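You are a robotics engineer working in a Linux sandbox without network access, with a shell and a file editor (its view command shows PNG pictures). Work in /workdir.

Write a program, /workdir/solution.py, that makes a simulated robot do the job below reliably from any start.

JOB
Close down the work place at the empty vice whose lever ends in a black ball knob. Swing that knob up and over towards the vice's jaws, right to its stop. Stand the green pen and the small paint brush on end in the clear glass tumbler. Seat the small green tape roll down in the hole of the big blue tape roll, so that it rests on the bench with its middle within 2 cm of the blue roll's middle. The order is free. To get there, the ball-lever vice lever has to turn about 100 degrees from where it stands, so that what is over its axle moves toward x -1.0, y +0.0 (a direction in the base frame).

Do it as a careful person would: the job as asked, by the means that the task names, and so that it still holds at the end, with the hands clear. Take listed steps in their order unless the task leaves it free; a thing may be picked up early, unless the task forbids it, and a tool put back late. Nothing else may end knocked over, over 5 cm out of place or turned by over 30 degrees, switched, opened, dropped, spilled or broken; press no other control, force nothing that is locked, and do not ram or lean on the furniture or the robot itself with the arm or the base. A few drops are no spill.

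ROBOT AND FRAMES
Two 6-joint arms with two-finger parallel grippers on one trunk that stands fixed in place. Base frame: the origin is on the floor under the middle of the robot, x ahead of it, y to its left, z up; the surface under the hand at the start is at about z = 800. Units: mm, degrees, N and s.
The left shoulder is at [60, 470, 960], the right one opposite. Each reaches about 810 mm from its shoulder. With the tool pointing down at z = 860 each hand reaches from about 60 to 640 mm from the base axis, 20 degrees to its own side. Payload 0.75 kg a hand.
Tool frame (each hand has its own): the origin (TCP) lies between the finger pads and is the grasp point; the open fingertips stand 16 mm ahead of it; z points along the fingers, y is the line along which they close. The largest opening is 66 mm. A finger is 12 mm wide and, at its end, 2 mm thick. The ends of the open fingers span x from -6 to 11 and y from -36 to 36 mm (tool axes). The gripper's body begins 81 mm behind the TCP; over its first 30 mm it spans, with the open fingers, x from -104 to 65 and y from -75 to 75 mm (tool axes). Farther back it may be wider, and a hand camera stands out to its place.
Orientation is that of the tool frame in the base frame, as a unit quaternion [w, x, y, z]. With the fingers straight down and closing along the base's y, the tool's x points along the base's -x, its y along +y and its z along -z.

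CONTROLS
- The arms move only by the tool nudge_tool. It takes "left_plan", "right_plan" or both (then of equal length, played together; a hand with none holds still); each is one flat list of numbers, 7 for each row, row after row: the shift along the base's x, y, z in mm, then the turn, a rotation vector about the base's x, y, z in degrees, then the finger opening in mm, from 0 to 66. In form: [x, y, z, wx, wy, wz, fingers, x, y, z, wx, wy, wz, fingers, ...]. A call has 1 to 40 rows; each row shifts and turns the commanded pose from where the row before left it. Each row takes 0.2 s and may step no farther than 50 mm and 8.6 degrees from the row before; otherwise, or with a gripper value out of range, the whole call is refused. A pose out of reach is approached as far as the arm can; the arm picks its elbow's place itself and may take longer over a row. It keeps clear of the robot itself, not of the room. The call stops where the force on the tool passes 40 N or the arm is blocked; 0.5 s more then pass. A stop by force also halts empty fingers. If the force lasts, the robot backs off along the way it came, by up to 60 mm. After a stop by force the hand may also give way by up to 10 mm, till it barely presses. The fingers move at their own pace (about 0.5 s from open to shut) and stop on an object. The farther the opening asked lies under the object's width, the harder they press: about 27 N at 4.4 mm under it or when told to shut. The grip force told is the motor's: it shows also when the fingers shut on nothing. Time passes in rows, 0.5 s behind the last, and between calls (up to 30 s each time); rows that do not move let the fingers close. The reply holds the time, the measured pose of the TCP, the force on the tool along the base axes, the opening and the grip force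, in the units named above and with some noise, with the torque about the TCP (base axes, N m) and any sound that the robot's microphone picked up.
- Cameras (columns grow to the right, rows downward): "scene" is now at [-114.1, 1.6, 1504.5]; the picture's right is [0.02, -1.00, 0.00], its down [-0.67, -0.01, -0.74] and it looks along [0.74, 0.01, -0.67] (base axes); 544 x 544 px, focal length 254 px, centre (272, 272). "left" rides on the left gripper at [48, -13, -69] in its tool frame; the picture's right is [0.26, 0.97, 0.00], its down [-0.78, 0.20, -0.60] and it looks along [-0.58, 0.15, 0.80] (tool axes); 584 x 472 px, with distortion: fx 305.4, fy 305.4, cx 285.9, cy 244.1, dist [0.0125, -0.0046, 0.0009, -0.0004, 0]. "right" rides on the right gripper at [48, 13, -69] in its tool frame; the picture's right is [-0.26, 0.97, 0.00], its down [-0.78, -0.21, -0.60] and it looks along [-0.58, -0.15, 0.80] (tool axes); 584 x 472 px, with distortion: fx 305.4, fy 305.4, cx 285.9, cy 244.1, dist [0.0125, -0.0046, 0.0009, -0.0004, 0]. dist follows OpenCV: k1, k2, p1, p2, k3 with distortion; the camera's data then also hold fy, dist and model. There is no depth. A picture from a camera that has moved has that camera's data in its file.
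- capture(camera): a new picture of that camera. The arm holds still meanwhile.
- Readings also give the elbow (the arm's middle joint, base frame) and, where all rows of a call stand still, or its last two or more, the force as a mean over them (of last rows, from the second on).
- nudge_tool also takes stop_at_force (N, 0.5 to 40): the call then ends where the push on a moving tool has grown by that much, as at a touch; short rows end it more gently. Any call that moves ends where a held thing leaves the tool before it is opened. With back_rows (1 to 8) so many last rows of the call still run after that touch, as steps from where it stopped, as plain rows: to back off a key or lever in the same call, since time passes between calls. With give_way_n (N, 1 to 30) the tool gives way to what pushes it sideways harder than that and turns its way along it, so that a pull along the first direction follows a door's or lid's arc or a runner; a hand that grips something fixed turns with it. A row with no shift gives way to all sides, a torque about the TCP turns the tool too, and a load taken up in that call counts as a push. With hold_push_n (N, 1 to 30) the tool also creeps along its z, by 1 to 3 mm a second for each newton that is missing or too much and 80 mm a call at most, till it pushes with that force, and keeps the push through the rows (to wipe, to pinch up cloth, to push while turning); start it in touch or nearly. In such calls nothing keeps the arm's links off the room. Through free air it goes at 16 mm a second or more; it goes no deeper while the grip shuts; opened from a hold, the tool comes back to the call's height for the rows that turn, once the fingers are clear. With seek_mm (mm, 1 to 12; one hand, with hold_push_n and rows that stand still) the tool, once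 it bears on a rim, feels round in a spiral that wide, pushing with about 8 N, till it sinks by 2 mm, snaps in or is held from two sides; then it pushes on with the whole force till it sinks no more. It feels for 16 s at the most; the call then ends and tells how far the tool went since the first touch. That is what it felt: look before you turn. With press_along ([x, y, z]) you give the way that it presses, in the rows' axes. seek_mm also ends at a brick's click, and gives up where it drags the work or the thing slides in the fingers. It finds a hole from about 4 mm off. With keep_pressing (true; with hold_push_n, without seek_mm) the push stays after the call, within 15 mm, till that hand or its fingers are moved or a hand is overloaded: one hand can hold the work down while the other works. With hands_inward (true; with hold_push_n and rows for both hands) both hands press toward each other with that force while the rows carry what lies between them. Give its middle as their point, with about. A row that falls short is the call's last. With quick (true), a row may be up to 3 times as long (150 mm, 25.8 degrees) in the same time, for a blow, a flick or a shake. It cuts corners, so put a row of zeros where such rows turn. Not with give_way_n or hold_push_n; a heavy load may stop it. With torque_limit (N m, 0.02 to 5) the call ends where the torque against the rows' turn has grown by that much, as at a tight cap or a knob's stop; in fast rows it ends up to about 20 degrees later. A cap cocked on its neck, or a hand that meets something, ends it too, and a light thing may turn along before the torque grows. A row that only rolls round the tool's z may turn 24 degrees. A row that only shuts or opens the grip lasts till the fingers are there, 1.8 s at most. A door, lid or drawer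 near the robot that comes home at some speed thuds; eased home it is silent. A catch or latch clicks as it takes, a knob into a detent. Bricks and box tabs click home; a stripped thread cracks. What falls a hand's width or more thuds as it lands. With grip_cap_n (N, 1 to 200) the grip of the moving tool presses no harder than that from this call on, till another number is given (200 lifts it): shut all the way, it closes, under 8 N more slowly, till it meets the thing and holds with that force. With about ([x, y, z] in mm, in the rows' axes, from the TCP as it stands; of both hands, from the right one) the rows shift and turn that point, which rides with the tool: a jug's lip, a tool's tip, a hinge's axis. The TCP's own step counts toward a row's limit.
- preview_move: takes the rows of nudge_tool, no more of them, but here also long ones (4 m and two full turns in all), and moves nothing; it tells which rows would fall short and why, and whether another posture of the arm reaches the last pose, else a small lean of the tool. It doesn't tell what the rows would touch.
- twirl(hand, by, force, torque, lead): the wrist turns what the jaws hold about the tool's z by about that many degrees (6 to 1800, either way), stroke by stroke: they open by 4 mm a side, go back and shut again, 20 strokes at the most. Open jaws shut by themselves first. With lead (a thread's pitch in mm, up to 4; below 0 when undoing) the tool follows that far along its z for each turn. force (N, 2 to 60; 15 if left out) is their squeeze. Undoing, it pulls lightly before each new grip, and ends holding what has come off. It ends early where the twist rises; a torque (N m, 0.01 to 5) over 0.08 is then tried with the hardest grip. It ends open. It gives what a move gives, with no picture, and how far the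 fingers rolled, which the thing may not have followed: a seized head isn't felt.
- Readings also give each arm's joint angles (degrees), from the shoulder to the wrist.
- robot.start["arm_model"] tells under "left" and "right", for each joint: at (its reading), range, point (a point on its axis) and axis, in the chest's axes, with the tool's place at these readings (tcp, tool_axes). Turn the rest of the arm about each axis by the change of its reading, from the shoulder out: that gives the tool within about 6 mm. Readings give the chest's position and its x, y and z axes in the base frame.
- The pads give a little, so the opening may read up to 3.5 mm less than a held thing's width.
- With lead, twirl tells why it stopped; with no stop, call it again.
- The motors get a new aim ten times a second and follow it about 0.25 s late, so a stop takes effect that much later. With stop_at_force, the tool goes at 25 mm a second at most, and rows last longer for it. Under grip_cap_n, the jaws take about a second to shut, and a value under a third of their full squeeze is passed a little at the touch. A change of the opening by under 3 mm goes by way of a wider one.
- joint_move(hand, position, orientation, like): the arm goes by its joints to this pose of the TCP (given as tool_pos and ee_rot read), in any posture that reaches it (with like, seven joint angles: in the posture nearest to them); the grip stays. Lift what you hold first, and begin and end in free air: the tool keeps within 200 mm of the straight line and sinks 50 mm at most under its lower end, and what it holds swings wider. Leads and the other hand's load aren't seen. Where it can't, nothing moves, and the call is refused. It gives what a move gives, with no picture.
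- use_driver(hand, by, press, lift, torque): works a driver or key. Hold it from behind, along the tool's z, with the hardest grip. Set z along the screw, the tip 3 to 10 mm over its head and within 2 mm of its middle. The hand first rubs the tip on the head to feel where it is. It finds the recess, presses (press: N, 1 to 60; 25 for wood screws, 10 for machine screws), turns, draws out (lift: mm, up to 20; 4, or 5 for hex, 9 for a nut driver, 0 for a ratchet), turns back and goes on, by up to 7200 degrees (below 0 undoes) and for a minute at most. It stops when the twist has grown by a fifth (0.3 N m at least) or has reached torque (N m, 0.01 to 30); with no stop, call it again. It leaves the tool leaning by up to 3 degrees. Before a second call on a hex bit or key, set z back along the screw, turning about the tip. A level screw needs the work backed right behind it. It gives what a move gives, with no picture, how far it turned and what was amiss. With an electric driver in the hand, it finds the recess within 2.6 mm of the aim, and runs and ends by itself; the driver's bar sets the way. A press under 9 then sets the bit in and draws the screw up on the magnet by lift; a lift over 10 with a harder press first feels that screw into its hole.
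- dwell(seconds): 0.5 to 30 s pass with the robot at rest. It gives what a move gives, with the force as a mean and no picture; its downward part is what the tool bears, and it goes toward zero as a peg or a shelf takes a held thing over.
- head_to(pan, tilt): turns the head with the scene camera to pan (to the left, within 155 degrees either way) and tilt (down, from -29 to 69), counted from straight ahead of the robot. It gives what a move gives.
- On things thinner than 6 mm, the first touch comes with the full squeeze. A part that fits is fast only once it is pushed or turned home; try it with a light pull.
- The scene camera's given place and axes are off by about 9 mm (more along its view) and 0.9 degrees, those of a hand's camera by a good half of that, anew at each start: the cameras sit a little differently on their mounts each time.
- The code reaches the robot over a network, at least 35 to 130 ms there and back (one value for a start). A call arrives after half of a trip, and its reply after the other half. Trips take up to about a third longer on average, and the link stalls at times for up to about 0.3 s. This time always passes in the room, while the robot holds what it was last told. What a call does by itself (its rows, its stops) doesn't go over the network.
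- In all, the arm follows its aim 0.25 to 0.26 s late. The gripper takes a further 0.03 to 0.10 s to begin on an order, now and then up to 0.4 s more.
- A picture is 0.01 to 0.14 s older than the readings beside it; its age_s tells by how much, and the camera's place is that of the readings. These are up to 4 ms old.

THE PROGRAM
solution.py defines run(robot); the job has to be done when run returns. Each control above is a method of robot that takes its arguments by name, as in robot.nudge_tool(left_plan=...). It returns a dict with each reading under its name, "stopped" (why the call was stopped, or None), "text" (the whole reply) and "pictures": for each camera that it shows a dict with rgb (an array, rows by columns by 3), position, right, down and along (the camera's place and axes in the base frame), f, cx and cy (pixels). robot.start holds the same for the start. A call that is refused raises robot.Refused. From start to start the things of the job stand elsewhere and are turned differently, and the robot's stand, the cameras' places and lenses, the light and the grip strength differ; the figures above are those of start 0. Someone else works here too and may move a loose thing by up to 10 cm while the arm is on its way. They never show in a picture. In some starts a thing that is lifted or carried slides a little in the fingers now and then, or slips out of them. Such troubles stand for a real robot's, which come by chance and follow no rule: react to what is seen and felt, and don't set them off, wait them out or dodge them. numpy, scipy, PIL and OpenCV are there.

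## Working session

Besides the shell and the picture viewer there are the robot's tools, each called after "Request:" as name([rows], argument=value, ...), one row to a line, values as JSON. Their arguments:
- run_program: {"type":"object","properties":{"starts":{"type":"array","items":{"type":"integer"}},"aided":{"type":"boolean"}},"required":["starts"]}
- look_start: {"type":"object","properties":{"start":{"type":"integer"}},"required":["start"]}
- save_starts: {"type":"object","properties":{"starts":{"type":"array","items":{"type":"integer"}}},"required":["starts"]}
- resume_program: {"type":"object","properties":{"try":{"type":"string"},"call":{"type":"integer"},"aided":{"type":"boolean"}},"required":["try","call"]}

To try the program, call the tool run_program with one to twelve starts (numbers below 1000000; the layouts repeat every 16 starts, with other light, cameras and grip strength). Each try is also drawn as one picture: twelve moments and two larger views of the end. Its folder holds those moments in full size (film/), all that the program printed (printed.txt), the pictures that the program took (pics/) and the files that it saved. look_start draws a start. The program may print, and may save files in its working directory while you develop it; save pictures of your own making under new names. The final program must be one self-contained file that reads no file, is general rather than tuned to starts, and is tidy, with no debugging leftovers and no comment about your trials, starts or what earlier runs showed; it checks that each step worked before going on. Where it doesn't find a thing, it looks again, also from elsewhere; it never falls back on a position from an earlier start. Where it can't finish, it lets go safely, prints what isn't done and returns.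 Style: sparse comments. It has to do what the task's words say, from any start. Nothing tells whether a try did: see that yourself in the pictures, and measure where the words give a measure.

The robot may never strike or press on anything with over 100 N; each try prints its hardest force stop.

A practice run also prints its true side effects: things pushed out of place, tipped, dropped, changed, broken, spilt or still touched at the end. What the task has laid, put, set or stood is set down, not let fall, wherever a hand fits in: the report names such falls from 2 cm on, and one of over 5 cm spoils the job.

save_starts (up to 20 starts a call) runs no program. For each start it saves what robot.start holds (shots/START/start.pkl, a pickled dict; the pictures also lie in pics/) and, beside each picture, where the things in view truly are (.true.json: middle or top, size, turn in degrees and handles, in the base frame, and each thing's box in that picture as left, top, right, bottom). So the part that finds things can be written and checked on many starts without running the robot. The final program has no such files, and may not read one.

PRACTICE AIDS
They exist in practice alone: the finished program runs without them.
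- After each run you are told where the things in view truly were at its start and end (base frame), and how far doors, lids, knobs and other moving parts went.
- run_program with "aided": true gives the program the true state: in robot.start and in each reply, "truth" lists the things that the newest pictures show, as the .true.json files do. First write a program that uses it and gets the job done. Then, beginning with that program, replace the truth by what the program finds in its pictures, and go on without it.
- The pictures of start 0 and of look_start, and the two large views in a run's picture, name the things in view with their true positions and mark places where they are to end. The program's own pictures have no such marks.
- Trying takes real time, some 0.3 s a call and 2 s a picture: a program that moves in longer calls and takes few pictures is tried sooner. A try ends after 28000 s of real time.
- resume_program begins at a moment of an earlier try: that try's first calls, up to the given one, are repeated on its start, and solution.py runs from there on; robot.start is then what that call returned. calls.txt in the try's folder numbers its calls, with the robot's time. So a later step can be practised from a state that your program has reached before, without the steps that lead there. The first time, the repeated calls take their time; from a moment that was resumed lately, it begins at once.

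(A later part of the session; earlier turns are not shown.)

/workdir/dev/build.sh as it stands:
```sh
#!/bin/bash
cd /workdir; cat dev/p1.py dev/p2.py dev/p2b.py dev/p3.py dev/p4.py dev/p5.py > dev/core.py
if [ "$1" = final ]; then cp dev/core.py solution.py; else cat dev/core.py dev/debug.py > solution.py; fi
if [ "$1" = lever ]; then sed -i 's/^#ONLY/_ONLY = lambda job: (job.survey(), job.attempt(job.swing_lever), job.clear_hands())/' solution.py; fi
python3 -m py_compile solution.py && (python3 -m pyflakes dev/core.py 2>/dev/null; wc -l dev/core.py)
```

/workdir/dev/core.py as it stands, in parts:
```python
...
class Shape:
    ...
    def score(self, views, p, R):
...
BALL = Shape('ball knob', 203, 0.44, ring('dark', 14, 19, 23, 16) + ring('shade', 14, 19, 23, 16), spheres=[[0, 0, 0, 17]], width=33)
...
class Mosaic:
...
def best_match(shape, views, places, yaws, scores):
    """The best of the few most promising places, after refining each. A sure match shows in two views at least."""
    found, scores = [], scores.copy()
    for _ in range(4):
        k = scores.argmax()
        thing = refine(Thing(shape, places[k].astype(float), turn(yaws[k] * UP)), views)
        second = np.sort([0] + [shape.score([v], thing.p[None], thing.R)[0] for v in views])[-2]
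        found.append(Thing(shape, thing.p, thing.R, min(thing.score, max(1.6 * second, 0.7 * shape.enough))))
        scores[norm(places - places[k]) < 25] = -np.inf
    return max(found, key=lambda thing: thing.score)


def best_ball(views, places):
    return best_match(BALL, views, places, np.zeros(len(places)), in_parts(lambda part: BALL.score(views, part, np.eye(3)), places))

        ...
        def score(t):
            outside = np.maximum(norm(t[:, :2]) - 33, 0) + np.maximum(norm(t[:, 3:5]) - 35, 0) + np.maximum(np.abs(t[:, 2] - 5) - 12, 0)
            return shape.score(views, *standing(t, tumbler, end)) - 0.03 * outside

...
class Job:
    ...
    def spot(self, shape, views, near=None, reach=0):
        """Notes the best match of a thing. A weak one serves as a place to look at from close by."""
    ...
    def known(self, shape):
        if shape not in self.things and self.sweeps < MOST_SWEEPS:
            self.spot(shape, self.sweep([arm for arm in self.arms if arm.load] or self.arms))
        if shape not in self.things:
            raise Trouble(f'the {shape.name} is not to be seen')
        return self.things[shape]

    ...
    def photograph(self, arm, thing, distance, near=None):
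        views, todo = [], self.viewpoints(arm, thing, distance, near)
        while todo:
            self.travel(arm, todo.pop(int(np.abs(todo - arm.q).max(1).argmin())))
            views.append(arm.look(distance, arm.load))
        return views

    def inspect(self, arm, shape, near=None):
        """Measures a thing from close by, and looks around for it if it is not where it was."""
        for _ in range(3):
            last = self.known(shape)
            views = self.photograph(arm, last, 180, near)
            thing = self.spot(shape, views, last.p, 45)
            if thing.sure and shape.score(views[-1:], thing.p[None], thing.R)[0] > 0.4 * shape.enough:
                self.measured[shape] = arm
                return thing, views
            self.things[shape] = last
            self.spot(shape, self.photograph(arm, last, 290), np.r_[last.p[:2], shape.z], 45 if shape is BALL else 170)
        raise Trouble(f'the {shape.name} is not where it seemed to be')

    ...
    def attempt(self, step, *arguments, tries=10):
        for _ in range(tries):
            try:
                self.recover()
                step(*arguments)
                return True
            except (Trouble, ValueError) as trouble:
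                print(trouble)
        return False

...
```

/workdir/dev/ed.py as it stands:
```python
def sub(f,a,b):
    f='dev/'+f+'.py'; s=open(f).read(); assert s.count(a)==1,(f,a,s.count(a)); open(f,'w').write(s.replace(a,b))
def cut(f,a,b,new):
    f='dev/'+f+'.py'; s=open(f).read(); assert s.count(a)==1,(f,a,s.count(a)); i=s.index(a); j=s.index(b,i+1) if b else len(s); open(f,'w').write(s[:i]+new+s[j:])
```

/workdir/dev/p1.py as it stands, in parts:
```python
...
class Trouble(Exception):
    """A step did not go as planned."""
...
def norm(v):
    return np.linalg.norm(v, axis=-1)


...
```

View /workdir/dev/a.png

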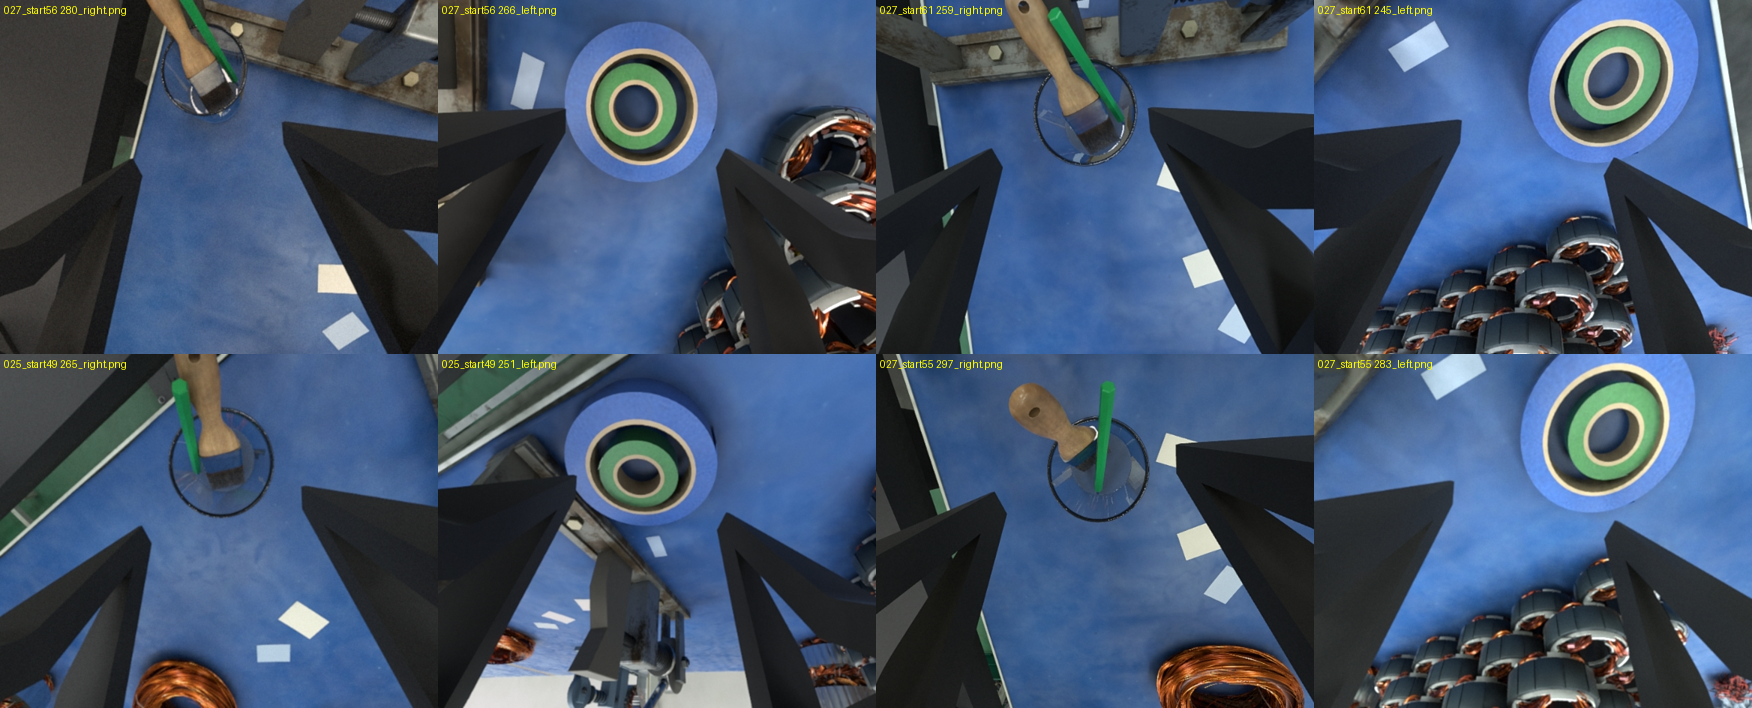

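```bash
cd /workdir && cat > /tmp/e3.py <<'EOF'
import sys; sys.path.insert(0,'dev')
from ed import *
cut('p5','''        for _ in range(3):
            last = self.known(shape)
''','''        raise Trouble(f'the {shape.name} is not where it seemed''','''        for _ in range(4):
            last = self.known(shape)
            views = self.photograph(arm, last, 180, near)
            thing = self.spot(shape, views, last.p, 45)
            if not thing.sure or shape.score(views[-1:], thing.p[None], thing.R)[0] < 0.4 * shape.enough:
                self.things[shape] = last
                self.spot(shape, self.photograph(arm, last, 290), np.r_[last.p[:2], shape.z], 45 if shape is BALL else 170)
            elif norm(thing.p - last.p) < 25:
                self.measured[shape] = arm
                return thing, views
''')
sub('p5','except (Trouble, ValueError) as','except (Trouble, ValueError, LookupError) as')
EOF
python3 /tmp/e3.py && dev/build.sh
```

```text
1438 dev/core.py
```

Request:
run_program(starts=[62,63,64,65,66,67,68,69,70,71,72,73])

```text
start 62: the program ran to its end; ended at 396 s after 223 calls; force stops 0; side effects: none; picture: runs/028_start62/film.png
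truly, at the start (base frame, mm): ball-lever vice lever middle [620.0, 113.0, 924.0], turned to 100.0 degrees (shut 0.0, open 100.0); green pen middle [429.0, -112.0, 804.0], turned 177.0 degrees; tumbler middle [308.0, 25.0, 846.0], turned -81.0 degrees; paint brush middle [354.0, -211.0, 806.0], turned 16.0 degrees; insulating tape middle [280.0, 393.0, 809.0], turned -144.0 degrees; slotted stator middle [391.0, -610.0, 908.0], turned -117.0 degrees; ball-lever vice jaw middle [433.0, 113.0, 879.0], slid to -12.0 (shut -14.0, open 2.0); masking tape middle [316.0, 206.0, 812.0], turned -180.0 degrees; insulation slip middle [394.0, 165.0, 800.0], turned 170.0 degrees; slotted stator middle [395.0, -610.0, 836.0], turned -170.0 degrees; wound stator middle [522.0, 409.0, 935.0], turned 91.0 degrees; wound stator middle [478.0, 408.0, 898.0], turned -179.0 degrees; wound stator middle [566.0, 408.0, 972.0], turned -90.0 degrees; wound stator middle [434.0, 409.0, 861.0], turned 179.0 degrees; wound stator middle [390.0, 408.0, 824.0], turned -89.0 degrees; wound stator middle [566.0, 407.0, 898.0], turned 90.0 degrees
truly, at the end (base frame, mm): ball-lever vice lever middle [526.0, 113.0, 925.0], turned to -6.0 degrees (shut 0.0, open 100.0); tumbler middle [308.0, 25.0, 846.0], turned -81.0 degrees; paint brush middle [294.0, 38.0, 876.0], turned -47.0 degrees; insulating tape middle [317.0, 204.0, 809.0], turned 168.0 degrees; slotted stator middle [391.0, -610.0, 908.0], turned -117.0 degrees; wound stator middle [471.0, 500.0, 898.0], turned -88.0 degrees; wound stator middle [514.0, 500.0, 935.0], turned 179.0 degrees; wound stator middle [427.0, 499.0, 861.0], turned -91.0 degrees; wound stator middle [478.0, 408.0, 898.0], turned -179.0 degrees; wound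 stator middle [434.0, 409.0, 861.0], turned 179.0 degrees; wound stator middle [522.0, 409.0, 935.0], turned 91.0 degrees; wound stator middle [558.0, 500.0, 972.0], turned -92.0 degrees; wound stator middle [383.0, 500.0, 824.0], turned -90.0 degrees; wound stator middle [390.0, 408.0, 824.0], turned -89.0 degrees; wound stator middle [566.0, 408.0, 972.0], turned -90.0 degrees; slotted stator middle [395.0, -610.0, 836.0], turned -170.0 degrees
truly, parts that move: ball-lever vice lever turns from 0 (shut) to 100 (open) degrees: 100 at the start, -6 to 100 on the way, -6 at the end; ball-lever vice jaw slides from -14 (shut) to 2 (open) mm: -12 at the start, -12 to 0.7 on the way, 0.7 at the end; spray trigger turns from 0 (shut) to 20 (open) degrees: -0 at the start, -0 to -0 on the way, -0 at the end
The work place is closed down.

start 63: the program ran to its end; ended at 435 s after 230 calls; force stops 0; side effects: none; picture: runs/028_start63/film.png
truly, at the start (base frame, mm): ball-lever vice lever middle [620.0, 113.0, 924.0], turned to 100.0 degrees (shut 0.0, open 100.0); green pen middle [293.0, -130.0, 804.0], turned 3.0 degrees; tumbler middle [391.0, 25.0, 846.0], turned 130.0 degrees; paint brush middle [278.0, -304.0, 806.0], turned 173.0 degrees; insulating tape middle [292.0, 368.0, 809.0], turned -31.0 degrees; slotted stator middle [391.0, -610.0, 908.0], turned -117.0 degrees; ball-lever vice jaw middle [433.0, 113.0, 879.0], slid to -12.0 (shut -14.0, open 2.0); masking tape middle [406.0, 248.0, 812.0], turned -180.0 degrees; slotted stator middle [395.0, -610.0, 836.0], turned -170.0 degrees; insulation slip middle [394.0, 165.0, 800.0], turned 170.0 degrees; wound stator middle [478.0, 408.0, 898.0], turned -179.0 degrees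; wound stator middle [522.0, 409.0, 935.0], turned 91.0 degrees; wound stator middle [434.0, 409.0, 861.0], turned 179.0 degrees; wound stator middle [566.0, 408.0, 972.0], turned -90.0 degrees; wound stator middle [390.0, 408.0, 824.0], turned -89.0 degrees; wound stator middle [522.0, 409.0, 861.0], turned 178.0 degrees
truly, at the end (base frame, mm): ball-lever vice lever middle [526.0, 113.0, 925.0], turned to -6.0 degrees (shut 0.0, open 100.0); green pen middle [397.0, 34.0, 866.0], turned -121.0 degrees; tumbler middle [391.0, 25.0, 846.0], turned 130.0 degrees; paint brush middle [419.0, 31.0, 886.0], turned -166.0 degrees; insulating tape middle [407.0, 246.0, 809.0], turned -15.0 degrees; slotted stator middle [391.0, -610.0, 908.0], turned -117.0 degrees; wound stator middle [471.0, 500.0, 898.0], turned -88.0 degrees; wound stator middle [514.0, 500.0, 935.0], turned 179.0 degrees; wound stator middle [427.0, 499.0, 861.0], turned -91.0 degrees; wound stator middle [478.0, 408.0, 898.0], turned -179.0 degrees; wound stator middle [434.0, 409.0, 861.0], turned 179.0 degrees; wound stator middle [522.0, 409.0, 935.0], turned 91.0 degrees; wound stator middle [558.0, 500.0, 972.0], turned -92.0 degrees; wound stator middle [383.0, 500.0, 824.0], turned -90.0 degrees; wound stator middle [390.0, 408.0, 824.0], turned -89.0 degrees; wound stator middle [566.0, 408.0, 972.0], turned -90.0 degrees
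truly, parts that move: ball-lever vice lever turns from 0 (shut) to 100 (open) degrees: 100 at the start, -6 to 100 on the way, -6 at the end; ball-lever vice jaw slides from -14 (shut) to 2 (open) mm: -12 at the start, -12 to 0.7 on the way, 0.7 at the end; spray trigger turns from 0 (shut) to 20 (open) degrees: -0 at the start, -0 to -0 on the way, -0 at the end
The work place is closed down.

start 64: the program ran to its end; ended at 507 s after 289 calls; force stops 0; side effects: none; picture: runs/028_start64/film.png
truly, at the start (base frame, mm): ball-lever vice lever middle [620.0, 113.0, 924.0], turned to 100.0 degrees (shut 0.0, open 100.0); green pen middle [420.0, -163.0, 804.0], turned 174.0 degrees; tumbler middle [423.0, -9.0, 846.0], turned 10.0 degrees; paint brush middle [245.0, -313.0, 806.0], turned -104.0 degrees; insulating tape middle [290.0, 371.0, 809.0], turned -49.0 degrees; ball-lever vice jaw middle [433.0, 113.0, 879.0], slid to -12.0 (shut -14.0, open 2.0); insulation slip middle [394.0, 165.0, 800.0], turned 170.0 degrees; masking tape middle [422.0, 290.0, 812.0], turned -180.0 degrees; insulation slip middle [509.0, -36.0, 800.0], turned 160.0 degrees; insulation slip middle [543.0, -139.0, 800.0], turned -160.0 degrees; wound stator middle [478.0, 408.0, 898.0], turned -179.0 degrees; wound stator middle [434.0, 409.0, 861.0], turned 179.0 degrees; wound stator middle [522.0, 409.0, 935.0], turned 91.0 degrees
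truly, at the end (base frame, mm): ball-lever vice lever middle [526.0, 113.0, 925.0], turned to -6.0 degrees (shut 0.0, open 100.0); green pen middle [440.0, 9.0, 872.0], turned -73.0 degrees; tumbler middle [423.0, -9.0, 846.0], turned 10.0 degrees; paint brush middle [418.0, 10.0, 877.0], turned -81.0 degrees; insulating tape middle [426.0, 289.0, 809.0], turned -131.0 degrees; slotted stator middle [391.0, -610.0, 908.0], turned -117.0 degrees; wound stator middle [471.0, 500.0, 898.0], turned -88.0 degrees; wound stator middle [514.0, 500.0, 935.0], turned 179.0 degrees; wound stator middle [427.0, 499.0, 861.0], turned -91.0 degrees; wound stator middle [478.0, 408.0, 898.0], turned -179.0 degrees; wound stator middle [434.0, 409.0, 861.0], turned 179.0 degrees; wound stator middle [522.0, 409.0, 935.0], turned 91.0 degrees; wound stator middle [558.0, 500.0, 972.0], turned -92.0 degrees; wound stator middle [383.0, 500.0, 824.0], turned -90.0 degrees; wound stator middle [390.0, 408.0, 824.0], turned -89.0 degrees; wound stator middle [566.0, 408.0, 972.0], turned -90.0 degrees
truly, parts that move: ball-lever vice lever turns from 0 (shut) to 100 (open) degrees: 100 at the start, -6 to 100 on the way, -6 at the end; ball-lever vice jaw slides from -14 (shut) to 2 (open) mm: -12 at the start, -12 to 0.7 on the way, 0.7 at the end; red-grip vice lever turns from 0 (shut) to 100 (open) degrees: -0.8 at the start, -0.8 to -0.8 on the way, -0.8 at the end; spray trigger turns from 0 (shut) to 20 (open) degrees: -0 at the start, -0 to -0 on the way, -0 at the end
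the green roll has moved
the left arm stopped: stopped in row 8 (left hand): the held thing left the tool; the commanded pose is now the measured one
The work place is closed down.

start 65: the program ran to its end; ended at 411 s after 234 calls; force stops 0; side effects: none; picture: runs/028_start65/film.png
truly, at the start (base frame, mm): ball-lever vice lever middle [620.0, 113.0, 924.0], turned to 100.0 degrees (shut 0.0, open 100.0); green pen middle [414.0, -138.0, 804.0], turned -136.0 degrees; tumbler middle [295.0, -107.0, 846.0], turned 64.0 degrees; paint brush middle [357.0, -306.0, 806.0], turned 27.0 degrees; insulating tape middle [300.0, 316.0, 809.0], turned 7.0 degrees; ball-lever vice jaw middle [433.0, 113.0, 879.0], slid to -12.0 (shut -14.0, open 2.0); masking tape middle [283.0, 203.0, 812.0], turned -180.0 degrees; insulation slip middle [394.0, 165.0, 800.0], turned 170.0 degrees; wound stator middle [478.0, 408.0, 898.0], turned -179.0 degrees; wound stator middle [522.0, 409.0, 935.0], turned 91.0 degrees; wound stator middle [434.0, 409.0, 861.0], turned 179.0 degrees; wound stator middle [566.0, 408.0, 972.0], turned -90.0 degrees; wound stator middle [390.0, 408.0, 824.0], turned -89.0 degrees; wound stator middle [522.0, 409.0, 861.0], turned 178.0 degrees; wound stator middle [566.0, 407.0, 898.0], turned 90.0 degrees; insulation slip middle [509.0, -36.0, 800.0], turned 160.0 degrees
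truly, at the end (base frame, mm): ball-lever vice lever middle [526.0, 113.0, 925.0], turned to -6.0 degrees (shut 0.0, open 100.0); tumbler middle [295.0, -107.0, 846.0], turned 64.0 degrees; paint brush middle [278.0, -98.0, 876.0], turned -32.0 degrees; insulating tape middle [286.0, 199.0, 809.0], turned -43.0 degrees; slotted stator middle [391.0, -610.0, 908.0], turned -117.0 degrees; wound stator middle [471.0, 500.0, 898.0], turned -88.0 degrees; wound stator middle [514.0, 500.0, 935.0], turned 179.0 degrees; wound stator middle [427.0, 499.0, 861.0], turned -91.0 degrees; wound stator middle [478.0, 408.0, 898.0], turned -179.0 degrees; wound stator middle [434.0, 409.0, 861.0], turned 179.0 degrees; wound stator middle [522.0, 409.0, 935.0], turned 91.0 degrees; wound stator middle [558.0, 500.0, 972.0], turned -92.0 degrees; wound stator middle [383.0, 500.0, 824.0], turned -90.0 degrees; wound stator middle [390.0, 408.0, 824.0], turned -89.0 degrees; wound stator middle [566.0, 408.0, 972.0], turned -90.0 degrees; slotted stator middle [395.0, -610.0, 836.0], turned -170.0 degrees
truly, parts that move: ball-lever vice lever turns from 0 (shut) to 100 (open) degrees: 100 at the start, -6 to 100 on the way, -6 at the end; ball-lever vice jaw slides from -14 (shut) to 2 (open) mm: -12 at the start, -12 to 0.7 on the way, 0.7 at the end; red-grip vice lever turns from 0 (shut) to 100 (open) degrees: -0.8 at the start, -0.8 to -0.8 on the way, -0.8 at the end; spray trigger turns from 0 (shut) to 20 (open) degrees: -0 at the start, -0 to -0 on the way, -0 at the end
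The work place is closed down.

start 66: the program ran to its end; ended at 402 s after 221 calls; force stops 0; side effects: none; picture: runs/028_start66/film.png
truly, at the start (base frame, mm): ball-lever vice lever middle [620.0, -87.0, 924.0], turned to 100.0 degrees (shut 0.0, open 100.0); green pen middle [403.0, -250.0, 804.0], turned 102.0 degrees; tumbler middle [241.0, -240.0, 846.0], turned 91.0 degrees; paint brush middle [414.0, -374.0, 806.0], turned 171.0 degrees; insulating tape middle [261.0, 201.0, 809.0], turned 39.0 degrees; bare core middle [512.0, 536.0, 908.0], turned -167.0 degrees; bare core middle [524.0, 439.0, 908.0], turned -104.0 degrees; ball-lever vice jaw middle [432.0, -87.0, 879.0], slid to -12.0 (shut -14.0, open 2.0); wound stator middle [514.0, 300.0, 935.0], turned 179.0 degrees; wound stator middle [471.0, 300.0, 898.0], turned -88.0 degrees; bare core middle [512.0, 537.0, 877.0], turned -110.0 degrees; bare core middle [522.0, 437.0, 877.0], turned -170.0 degrees; wound stator middle [558.0, 300.0, 972.0], turned -92.0 degrees; wound stator middle [427.0, 299.0, 861.0], turned -91.0 degrees; slot tamper middle [388.0, 519.0, 802.0], turned -90.0 degrees; bare core middle [602.0, 520.0, 939.0], turned -115.0 degrees
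truly, at the end (base frame, mm): ball-lever vice lever middle [526.0, -87.0, 925.0], turned to -6.0 degrees (shut 0.0, open 100.0); green pen middle [249.0, -247.0, 866.0], turned 145.0 degrees; tumbler middle [241.0, -240.0, 846.0], turned 91.0 degrees; paint brush middle [270.0, -240.0, 886.0], turned -180.0 degrees; insulating tape middle [271.0, -9.0, 809.0], turned -7.0 degrees; bare core middle [512.0, 536.0, 908.0], turned -167.0 degrees; bare core middle [524.0, 439.0, 908.0], turned -104.0 degrees; slot tamper middle [388.0, 519.0, 802.0], turned -90.0 degrees; wound stator middle [471.0, 300.0, 898.0], turned -88.0 degrees; bare core middle [512.0, 537.0, 877.0], turned -110.0 degrees; wound stator middle [514.0, 300.0, 935.0], turned 179.0 degrees; wound stator middle [427.0, 299.0, 861.0], turned -91.0 degrees; bare core middle [522.0, 437.0, 877.0], turned -170.0 degrees; wound stator middle [558.0, 300.0, 972.0], turned -92.0 degrees; wound stator middle [383.0, 299.0, 824.0], turned -90.0 degrees; insulation slip middle [411.0, 386.0, 800.0], turned -155.0 degrees
truly, parts that move: ball-lever vice lever turns from 0 (shut) to 100 (open) degrees: 100 at the start, -6 to 100 on the way, -6 at the end; ball-lever vice jaw slides from -14 (shut) to 2 (open) mm: -12 at the start, -12 to 0.7 on the way, 0.7 at the end; red-grip vice lever turns from 0 (shut) to 100 (open) degrees: -0.8 at the start, -0.8 to -0.8 on the way, -0.8 at the end; spray trigger turns from 0 (shut) to 20 (open) degrees: -0 at the start, -0 to -0 on the way, -0 at the end
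The work place is closed down.

start 67: the program ran to its end; ended at 405 s after 230 calls; force stops 0; side effects: none; picture: runs/028_start67/film.png
truly, at the start (base frame, mm): ball-lever vice lever middle [620.0, 113.0, 924.0], turned to 100.0 degrees (shut 0.0, open 100.0); green pen middle [419.0, -120.0, 804.0], turned 29.0 degrees; tumbler middle [294.0, -99.0, 846.0], turned 12.0 degrees; paint brush middle [271.0, -269.0, 806.0], turned 73.0 degrees; insulating tape middle [254.0, 438.0, 809.0], turned -168.0 degrees; slotted stator middle [391.0, -610.0, 908.0], turned -117.0 degrees; ball-lever vice jaw middle [433.0, 113.0, 879.0], slid to -12.0 (shut -14.0, open 2.0); masking tape middle [261.0, 236.0, 812.0], turned 180.0 degrees; slotted stator middle [395.0, -610.0, 836.0], turned -170.0 degrees; insulation slip middle [394.0, 165.0, 800.0], turned 170.0 degrees; wound stator middle [478.0, 408.0, 898.0], turned -179.0 degrees; wound stator middle [522.0, 409.0, 935.0], turned 91.0 degrees; wound stator middle [434.0, 409.0, 861.0], turned 179.0 degrees; wound stator middle [566.0, 408.0, 972.0], turned -90.0 degrees; wound stator middle [390.0, 408.0, 824.0], turned -89.0 degrees; wound stator middle [522.0, 409.0, 861.0], turned 178.0 degrees
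truly, at the end (base frame, mm): ball-lever vice lever middle [526.0, 113.0, 925.0], turned to -6.0 degrees (shut 0.0, open 100.0); green pen middle [302.0, -126.0, 876.0], turned -11.0 degrees; tumbler middle [294.0, -99.0, 846.0], turned 12.0 degrees; paint brush middle [311.0, -107.0, 876.0], turned 156.0 degrees; insulating tape middle [259.0, 237.0, 809.0], turned -168.0 degrees; slotted stator middle [391.0, -610.0, 908.0], turned -117.0 degrees; wound stator middle [471.0, 500.0, 898.0], turned -88.0 degrees; wound stator middle [514.0, 500.0, 935.0], turned 179.0 degrees; wound stator middle [427.0, 499.0, 861.0], turned -91.0 degrees; wound stator middle [478.0, 408.0, 898.0], turned -179.0 degrees; wound stator middle [434.0, 409.0, 861.0], turned 179.0 degrees; wound stator middle [522.0, 409.0, 935.0], turned 91.0 degrees; wound stator middle [558.0, 500.0, 972.0], turned -92.0 degrees; wound stator middle [383.0, 500.0, 824.0], turned -90.0 degrees; wound stator middle [390.0, 408.0, 824.0], turned -89.0 degrees; wound stator middle [566.0, 408.0, 972.0], turned -90.0 degrees
truly, parts that move: ball-lever vice lever turns from 0 (shut) to 100 (open) degrees: 100 at the start, -6 to 100 on the way, -6 at the end; ball-lever vice jaw slides from -14 (shut) to 2 (open) mm: -12 at the start, -12 to 0.7 on the way, 0.7 at the end; red-grip vice lever turns from 0 (shut) to 100 (open) degrees: -0.8 at the start, -0.8 to -0.8 on the way, -0.8 at the end; spray trigger turns from 0 (shut) to 20 (open) degrees: -0 at the start, -0 to -0 on the way, -0 at the end
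The work place is closed down.

start 68: the program ran to its end; ended at 501 s after 278 calls; force stops 0; side effects: none; picture: runs/028_start68/film.png
truly, at the start (base frame, mm): ball-lever vice lever middle [620.0, 113.0, 924.0], turned to 100.0 degrees (shut 0.0, open 100.0); green pen middle [443.0, -132.0, 804.0], turned 45.0 degrees; tumbler middle [312.0, -7.0, 846.0], turned 59.0 degrees; paint brush middle [263.0, -316.0, 806.0], turned -90.0 degrees; insulating tape middle [261.0, 397.0, 809.0], turned 166.0 degrees; ball-lever vice jaw middle [433.0, 113.0, 879.0], slid to -12.0 (shut -14.0, open 2.0); masking tape middle [425.0, 253.0, 812.0], turned -180.0 degrees; insulation slip middle [394.0, 165.0, 800.0], turned 170.0 degrees; wound stator middle [478.0, 408.0, 898.0], turned -179.0 degrees; wound stator middle [522.0, 409.0, 935.0], turned 91.0 degrees; wound stator middle [434.0, 409.0, 861.0], turned 179.0 degrees; wound stator middle [566.0, 408.0, 972.0], turned -90.0 degrees; wound stator middle [390.0, 408.0, 824.0], turned -89.0 degrees; wound stator middle [522.0, 409.0, 861.0], turned 178.0 degrees; wound stator middle [566.0, 407.0, 898.0], turned 90.0 degrees; insulation slip middle [509.0, -36.0, 800.0], turned 160.0 degrees
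truly, at the end (base frame, mm): ball-lever vice lever middle [526.0, 113.0, 925.0], turned to -6.0 degrees (shut 0.0, open 100.0); green pen middle [295.0, -5.0, 870.0], turned 134.0 degrees; tumbler middle [312.0, -7.0, 846.0], turned 59.0 degrees; paint brush middle [297.0, 18.0, 886.0], turned -59.0 degrees; insulating tape middle [426.0, 251.0, 809.0], turned 140.0 degrees; slotted stator middle [391.0, -610.0, 908.0], turned -117.0 degrees; wound stator middle [471.0, 500.0, 898.0], turned -88.0 degrees; wound stator middle [427.0, 499.0, 861.0], turned -91.0 degrees; wound stator middle [514.0, 500.0, 935.0], turned 179.0 degrees; wound stator middle [478.0, 408.0, 898.0], turned -179.0 degrees; wound stator middle [434.0, 409.0, 861.0], turned 179.0 degrees; wound stator middle [522.0, 409.0, 935.0], turned 91.0 degrees; wound stator middle [383.0, 500.0, 824.0], turned -90.0 degrees; wound stator middle [558.0, 500.0, 972.0], turned -92.0 degrees; wound stator middle [390.0, 408.0, 824.0], turned -89.0 degrees; wound stator middle [566.0, 408.0, 972.0], turned -90.0 degrees
truly, parts that move: ball-lever vice lever turns from 0 (shut) to 100 (open) degrees: 100 at the start, -6 to 100 on the way, -6 at the end; ball-lever vice jaw slides from -14 (shut) to 2 (open) mm: -12 at the start, -12 to 0.7 on the way, 0.7 at the end; red-grip vice lever turns from 0 (shut) to 100 (open) degrees: -0.8 at the start, -0.8 to -0.8 on the way, -0.8 at the end; spray trigger turns from 0 (shut) to 20 (open) degrees: -0 at the start, -0 to -0 on the way, -0 at the end
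the green roll has moved
the right arm stopped: stopped in row 6 (right hand): the held thing left the tool; the commanded pose is now the measured one
The work place is closed down.

start 69: the program ran to its end; ended at 407 s after 215 calls; force stops 0; side effects: none; picture: runs/028_start69/film.png
truly, at the start (base frame, mm): ball-lever vice lever middle [620.0, -87.0, 924.0], turned to 100.0 degrees (shut 0.0, open 100.0); green pen middle [400.0, -229.0, 804.0], turned -71.0 degrees; tumbler middle [278.0, -183.0, 846.0], turned 166.0 degrees; paint brush middle [331.0, -391.0, 806.0], turned 71.0 degrees; insulating tape middle [240.0, 210.0, 809.0], turned -143.0 degrees; ball-lever vice jaw middle [432.0, -87.0, 879.0], slid to -12.0 (shut -14.0, open 2.0); bare core middle [512.0, 536.0, 908.0], turned -167.0 degrees; bare core middle [524.0, 439.0, 908.0], turned -104.0 degrees; wound stator middle [514.0, 300.0, 935.0], turned 179.0 degrees; wound stator middle [471.0, 300.0, 898.0], turned -88.0 degrees; bare core middle [512.0, 537.0, 877.0], turned -110.0 degrees; bare core middle [522.0, 437.0, 877.0], turned -170.0 degrees; wound stator middle [558.0, 300.0, 972.0], turned -92.0 degrees; wound stator middle [427.0, 299.0, 861.0], turned -91.0 degrees; slot tamper middle [388.0, 519.0, 802.0], turned -90.0 degrees; bare core middle [602.0, 520.0, 939.0], turned -115.0 degrees
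truly, at the end (base frame, mm): ball-lever vice lever middle [526.0, -87.0, 925.0], turned to -6.0 degrees (shut 0.0, open 100.0); green pen middle [303.0, -196.0, 876.0], turned 33.0 degrees; tumbler middle [278.0, -183.0, 846.0], turned 166.0 degrees; paint brush middle [296.0, -176.0, 876.0], turned -160.0 degrees; insulating tape middle [414.0, 29.0, 809.0], turned -85.0 degrees; bare core middle [512.0, 536.0, 908.0], turned -167.0 degrees; bare core middle [524.0, 439.0, 908.0], turned -104.0 degrees; slot tamper middle [388.0, 519.0, 802.0], turned -90.0 degrees; bare core middle [512.0, 537.0, 877.0], turned -110.0 degrees; wound stator middle [471.0, 300.0, 898.0], turned -88.0 degrees; bare core middle [522.0, 437.0, 877.0], turned -170.0 degrees; wound stator middle [514.0, 300.0, 935.0], turned 179.0 degrees; wound stator middle [427.0, 299.0, 861.0], turned -91.0 degrees; wound stator middle [558.0, 300.0, 972.0], turned -92.0 degrees; insulation slip middle [411.0, 386.0, 800.0], turned -155.0 degrees; wound stator middle [383.0, 299.0, 824.0], turned -90.0 degrees
truly, parts that move: ball-lever vice lever turns from 0 (shut) to 100 (open) degrees: 100 at the start, -6 to 100 on the way, -6 at the end; ball-lever vice jaw slides from -14 (shut) to 2 (open) mm: -12 at the start, -12 to 0.7 on the way, 0.7 at the end; spray trigger turns from 0 (shut) to 20 (open) degrees: -0 at the start, -0 to -0 on the way, -0 at the end; red-grip vice lever turns from 0 (shut) to 100 (open) degrees: -0.8 at the start, -0.8 to -0.8 on the way, -0.8 at the end; red-grip vice jaw slides from -14 (shut) to 2 (open) mm: 0.1 at the start, 0.1 to 0.1 on the way, 0.1 at the end
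The work place is closed down.

start 70: the program ran to its end; ended at 398 s after 221 calls; force stops 0; side effects: none; picture: runs/028_start70/film.png
truly, at the start (base frame, mm): ball-lever vice lever middle [620.0, 113.0, 924.0], turned to 100.0 degrees (shut 0.0, open 100.0); green pen middle [456.0, -143.0, 804.0], turned -69.0 degrees; tumbler middle [294.0, -15.0, 846.0], turned 39.0 degrees; paint brush middle [296.0, -332.0, 806.0], turned -66.0 degrees; insulating tape middle [249.0, 363.0, 809.0], turned -179.0 degrees; ball-lever vice jaw middle [433.0, 113.0, 879.0], slid to -12.0 (shut -14.0, open 2.0); masking tape middle [343.0, 250.0, 812.0], turned -180.0 degrees; insulation slip middle [394.0, 165.0, 800.0], turned 170.0 degrees; wound stator middle [478.0, 408.0, 898.0], turned -179.0 degrees; wound stator middle [522.0, 409.0, 935.0], turned 91.0 degrees; wound stator middle [434.0, 409.0, 861.0], turned 179.0 degrees; wound stator middle [566.0, 408.0, 972.0], turned -90.0 degrees; wound stator middle [390.0, 408.0, 824.0], turned -89.0 degrees; insulation slip middle [509.0, -36.0, 800.0], turned 160.0 degrees; wound stator middle [522.0, 409.0, 861.0], turned 178.0 degrees; wound stator middle [566.0, 407.0, 898.0], turned 90.0 degrees
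truly, at the end (base frame, mm): ball-lever vice lever middle [526.0, 113.0, 925.0], turned to -6.0 degrees (shut 0.0, open 100.0); tumbler middle [294.0, -15.0, 846.0], turned 39.0 degrees; paint brush middle [277.0, -7.0, 876.0], turned -26.0 degrees; insulating tape middle [343.0, 248.0, 809.0], turned -165.0 degrees; slotted stator middle [391.0, -610.0, 908.0], turned -117.0 degrees; wound stator middle [471.0, 500.0, 898.0], turned -88.0 degrees; wound stator middle [514.0, 500.0, 935.0], turned 179.0 degrees; wound stator middle [427.0, 499.0, 861.0], turned -91.0 degrees; wound stator middle [478.0, 408.0, 898.0], turned -179.0 degrees; wound stator middle [434.0, 409.0, 861.0], turned 179.0 degrees; wound stator middle [522.0, 409.0, 935.0], turned 91.0 degrees; wound stator middle [558.0, 500.0, 972.0], turned -92.0 degrees; wound stator middle [383.0, 500.0, 824.0], turned -90.0 degrees; wound stator middle [390.0, 408.0, 824.0], turned -89.0 degrees; wound stator middle [566.0, 408.0, 972.0], turned -90.0 degrees; slotted stator middle [395.0, -610.0, 836.0], turned -170.0 degrees
truly, parts that move: ball-lever vice lever turns from 0 (shut) to 100 (open) degrees: 100 at the start, -6 to 100 on the way, -6 at the end; ball-lever vice jaw slides from -14 (shut) to 2 (open) mm: -12 at the start, -12 to 0.7 on the way, 0.7 at the end; red-grip vice lever turns from 0 (shut) to 100 (open) degrees: -0.8 at the start, -0.8 to -0.8 on the way, -0.8 at the end; spray trigger turns from 0 (shut) to 20 (open) degrees: -0 at the start, -0 to -0 on the way, -0 at the end
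The work place is closed down.

start 71: the program ran to its end; ended at 450 s after 244 calls; force stops 0; side effects: none; picture: runs/028_start71/film.png
truly, at the start (base frame, mm): ball-lever vice lever middle [620.0, 113.0, 924.0], turned to 100.0 degrees (shut 0.0, open 100.0); green pen middle [371.0, -144.0, 804.0], turned -15.0 degrees; tumbler middle [419.0, -40.0, 846.0], turned -33.0 degrees; paint brush middle [285.0, -234.0, 806.0], turned 23.0 degrees; insulating tape middle [257.0, 450.0, 809.0], turned -171.0 degrees; slotted stator middle [391.0, -610.0, 908.0], turned -117.0 degrees; ball-lever vice jaw middle [433.0, 113.0, 879.0], slid to -12.0 (shut -14.0, open 2.0); slotted stator middle [395.0, -610.0, 836.0], turned -170.0 degrees; masking tape middle [329.0, 255.0, 812.0], turned -180.0 degrees; insulation slip middle [394.0, 165.0, 800.0], turned 170.0 degrees; wound stator middle [478.0, 408.0, 898.0], turned -179.0 degrees; wound stator middle [434.0, 409.0, 861.0], turned 179.0 degrees; wound stator middle [522.0, 409.0, 935.0], turned 91.0 degrees; wound stator middle [390.0, 408.0, 824.0], turned -89.0 degrees; copper coil hank middle [585.0, -380.0, 833.0], turned 175.0 degrees; wound stator middle [566.0, 408.0, 972.0], turned -90.0 degrees
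truly, at the end (base frame, mm): ball-lever vice lever middle [526.0, 113.0, 925.0], turned to -6.0 degrees (shut 0.0, open 100.0); green pen middle [393.0, -27.0, 875.0], turned -94.0 degrees; tumbler middle [419.0, -40.0, 846.0], turned -33.0 degrees; paint brush middle [412.0, -22.0, 876.0], turned -67.0 degrees; insulating tape middle [326.0, 255.0, 809.0], turned -175.0 degrees; slotted stator middle [391.0, -610.0, 908.0], turned -117.0 degrees; wound stator middle [471.0, 500.0, 898.0], turned -88.0 degrees; wound stator middle [514.0, 500.0, 935.0], turned 179.0 degrees; wound stator middle [427.0, 499.0, 861.0], turned -91.0 degrees; wound stator middle [478.0, 408.0, 898.0], turned -179.0 degrees; wound stator middle [434.0, 409.0, 861.0], turned 179.0 degrees; wound stator middle [522.0, 409.0, 935.0], turned 91.0 degrees; wound stator middle [558.0, 500.0, 972.0], turned -92.0 degrees; wound stator middle [383.0, 500.0, 824.0], turned -90.0 degrees; wound stator middle [390.0, 408.0, 824.0], turned -89.0 degrees; wound stator middle [566.0, 408.0, 972.0], turned -90.0 degrees
truly, parts that move: ball-lever vice lever turns from 0 (shut) to 100 (open) degrees: 100 at the start, -6 to 100 on the way, -6 at the end; ball-lever vice jaw slides from -14 (shut) to 2 (open) mm: -12 at the start, -12 to 0.7 on the way, 0.7 at the end; spray trigger turns from 0 (shut) to 20 (open) degrees: -0 at the start, -0 to -0 on the way, -0 at the end
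the green roll has moved
The work place is closed down.

start 72: the program ran to its end; ended at 433 s after 228 calls; force stops 0; side effects: none; picture: runs/028_start72/film.png
truly, at the start (base frame, mm): ball-lever vice lever middle [620.0, 113.0, 924.0], turned to 100.0 degrees (shut 0.0, open 100.0); green pen middle [420.0, -131.0, 804.0], turned -92.0 degrees; tumbler middle [305.0, 39.0, 846.0], turned -109.0 degrees; paint brush middle [323.0, -364.0, 806.0], turned 173.0 degrees; insulating tape middle [247.0, 363.0, 809.0], turned 53.0 degrees; ball-lever vice jaw middle [433.0, 113.0, 879.0], slid to -12.0 (shut -14.0, open 2.0); masking tape middle [389.0, 253.0, 812.0], turned 180.0 degrees; insulation slip middle [394.0, 165.0, 800.0], turned 170.0 degrees; wound stator middle [478.0, 408.0, 898.0], turned -179.0 degrees; wound stator middle [522.0, 408.0, 935.0], turned 91.0 degrees; wound stator middle [434.0, 409.0, 861.0], turned 179.0 degrees; wound stator middle [566.0, 408.0, 972.0], turned -90.0 degrees; wound stator middle [390.0, 408.0, 824.0], turned -89.0 degrees; insulation slip middle [509.0, -36.0, 800.0], turned 160.0 degrees; wound stator middle [522.0, 408.0, 861.0], turned 178.0 degrees; wound stator middle [566.0, 407.0, 898.0], turned 89.0 degrees
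truly, at the end (base frame, mm): ball-lever vice lever middle [526.0, 113.0, 925.0], turned to -6.0 degrees (shut 0.0, open 100.0); green pen middle [308.0, 65.0, 872.0], turned -32.0 degrees; tumbler middle [305.0, 39.0, 846.0], turned -109.0 degrees; paint brush middle [290.0, 51.0, 876.0], turned -41.0 degrees; insulating tape middle [387.0, 251.0, 809.0], turned 68.0 degrees; slotted stator middle [391.0, -610.0, 908.0], turned -117.0 degrees; wound stator middle [471.0, 500.0, 898.0], turned -88.0 degrees; wound stator middle [514.0, 500.0, 935.0], turned 179.0 degrees; wound stator middle [427.0, 499.0, 861.0], turned -91.0 degrees; wound stator middle [478.0, 408.0, 898.0], turned -179.0 degrees; wound stator middle [434.0, 409.0, 861.0], turned 179.0 degrees; wound stator middle [522.0, 408.0, 935.0], turned 91.0 degrees; wound stator middle [558.0, 500.0, 972.0], turned -92.0 degrees; wound stator middle [383.0, 499.0, 824.0], turned -90.0 degrees; wound stator middle [390.0, 408.0, 824.0], turned -89.0 degrees; wound stator middle [566.0, 408.0, 972.0], turned -90.0 degrees
truly, parts that move: ball-lever vice lever turns from 0 (shut) to 100 (open) degrees: 100 at the start, -6 to 100 on the way, -6 at the end; ball-lever vice jaw slides from -14 (shut) to 2 (open) mm: -12 at the start, -12 to 0.7 on the way, 0.7 at the end; spray trigger turns from 0 (shut) to 20 (open) degrees: -0 at the start, -0 to -0 on the way, -0 at the end; red-grip vice lever turns from 0 (shut) to 100 (open) degrees: -0.8 at the start, -0.8 to -0.8 on the way, -0.8 at the end
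The work place is closed down.

start 73: the program ran to its end; ended at 401 s after 226 calls; force stops 0; side effects: none; picture: runs/028_start73/film.png
truly, at the start (base frame, mm): ball-lever vice lever middle [620.0, 213.0, 924.0], turned to 100.0 degrees (shut 0.0, open 100.0); green pen middle [351.0, -97.0, 804.0], turned 11.0 degrees; tumbler middle [412.0, 28.0, 846.0], turned 86.0 degrees; paint brush middle [388.0, -240.0, 806.0], turned -61.0 degrees; insulating tape middle [259.0, 446.0, 809.0], turned 97.0 degrees; slotted stator middle [391.0, -510.0, 908.0], turned -117.0 degrees; ball-lever vice jaw middle [433.0, 213.0, 879.0], slid to -12.0 (shut -14.0, open 2.0); slotted stator middle [395.0, -510.0, 836.0], turned -170.0 degrees; insulation slip middle [394.0, 265.0, 800.0], turned 170.0 degrees; masking tape middle [406.0, 349.0, 812.0], turned -180.0 degrees; wound stator middle [478.0, 508.0, 898.0], turned -179.0 degrees; wound stator middle [522.0, 509.0, 935.0], turned 91.0 degrees; wound stator middle [434.0, 509.0, 861.0], turned 179.0 degrees; insulation slip middle [509.0, 64.0, 800.0], turned 160.0 degrees; wound stator middle [566.0, 508.0, 972.0], turned -90.0 degrees
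truly, at the end (base frame, mm): ball-lever vice lever middle [526.0, 213.0, 925.0], turned to -6.0 degrees (shut 0.0, open 100.0); green pen middle [429.0, 48.0, 873.0], turned -66.0 degrees; tumbler middle [412.0, 28.0, 846.0], turned 86.0 degrees; paint brush middle [407.0, 47.0, 876.0], turned -74.0 degrees; insulating tape middle [405.0, 347.0, 809.0], turned 111.0 degrees; slotted stator middle [391.0, -510.0, 908.0], turned -117.0 degrees; wound stator middle [478.0, 508.0, 898.0], turned -179.0 degrees; wound stator middle [434.0, 509.0, 861.0], turned 179.0 degrees; wound stator middle [522.0, 509.0, 935.0], turned 91.0 degrees; slotted stator middle [395.0, -510.0, 836.0], turned -170.0 degrees; wound stator middle [471.0, 600.0, 898.0], turned -88.0 degrees; wound stator middle [390.0, 508.0, 824.0], turned -89.0 degrees; wound stator middle [566.0, 508.0, 972.0], turned -90.0 degrees; wound stator middle [514.0, 600.0, 935.0], turned 179.0 degrees; wound stator middle [427.0, 599.0, 861.0], turned -91.0 degrees; wound stator middle [558.0, 600.0, 972.0], turned -92.0 degrees
truly, parts that move: ball-lever vice lever turns from 0 (shut) to 100 (open) degrees: 100 at the start, -6 to 100 on the way, -6 at the end; ball-lever vice jaw slides from -14 (shut) to 2 (open) mm: -12 at the start, -12 to 0.7 on the way, 0.7 at the end; spray trigger turns from 0 (shut) to 20 (open) degrees: -0 at the start, -0 to -0 on the way, -0 at the end; red-grip vice lever turns from 0 (shut) to 100 (open) degrees: -0.8 at the start, -0.8 to -0.8 on the way, -0.8 at the end
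The work place is closed down.
```

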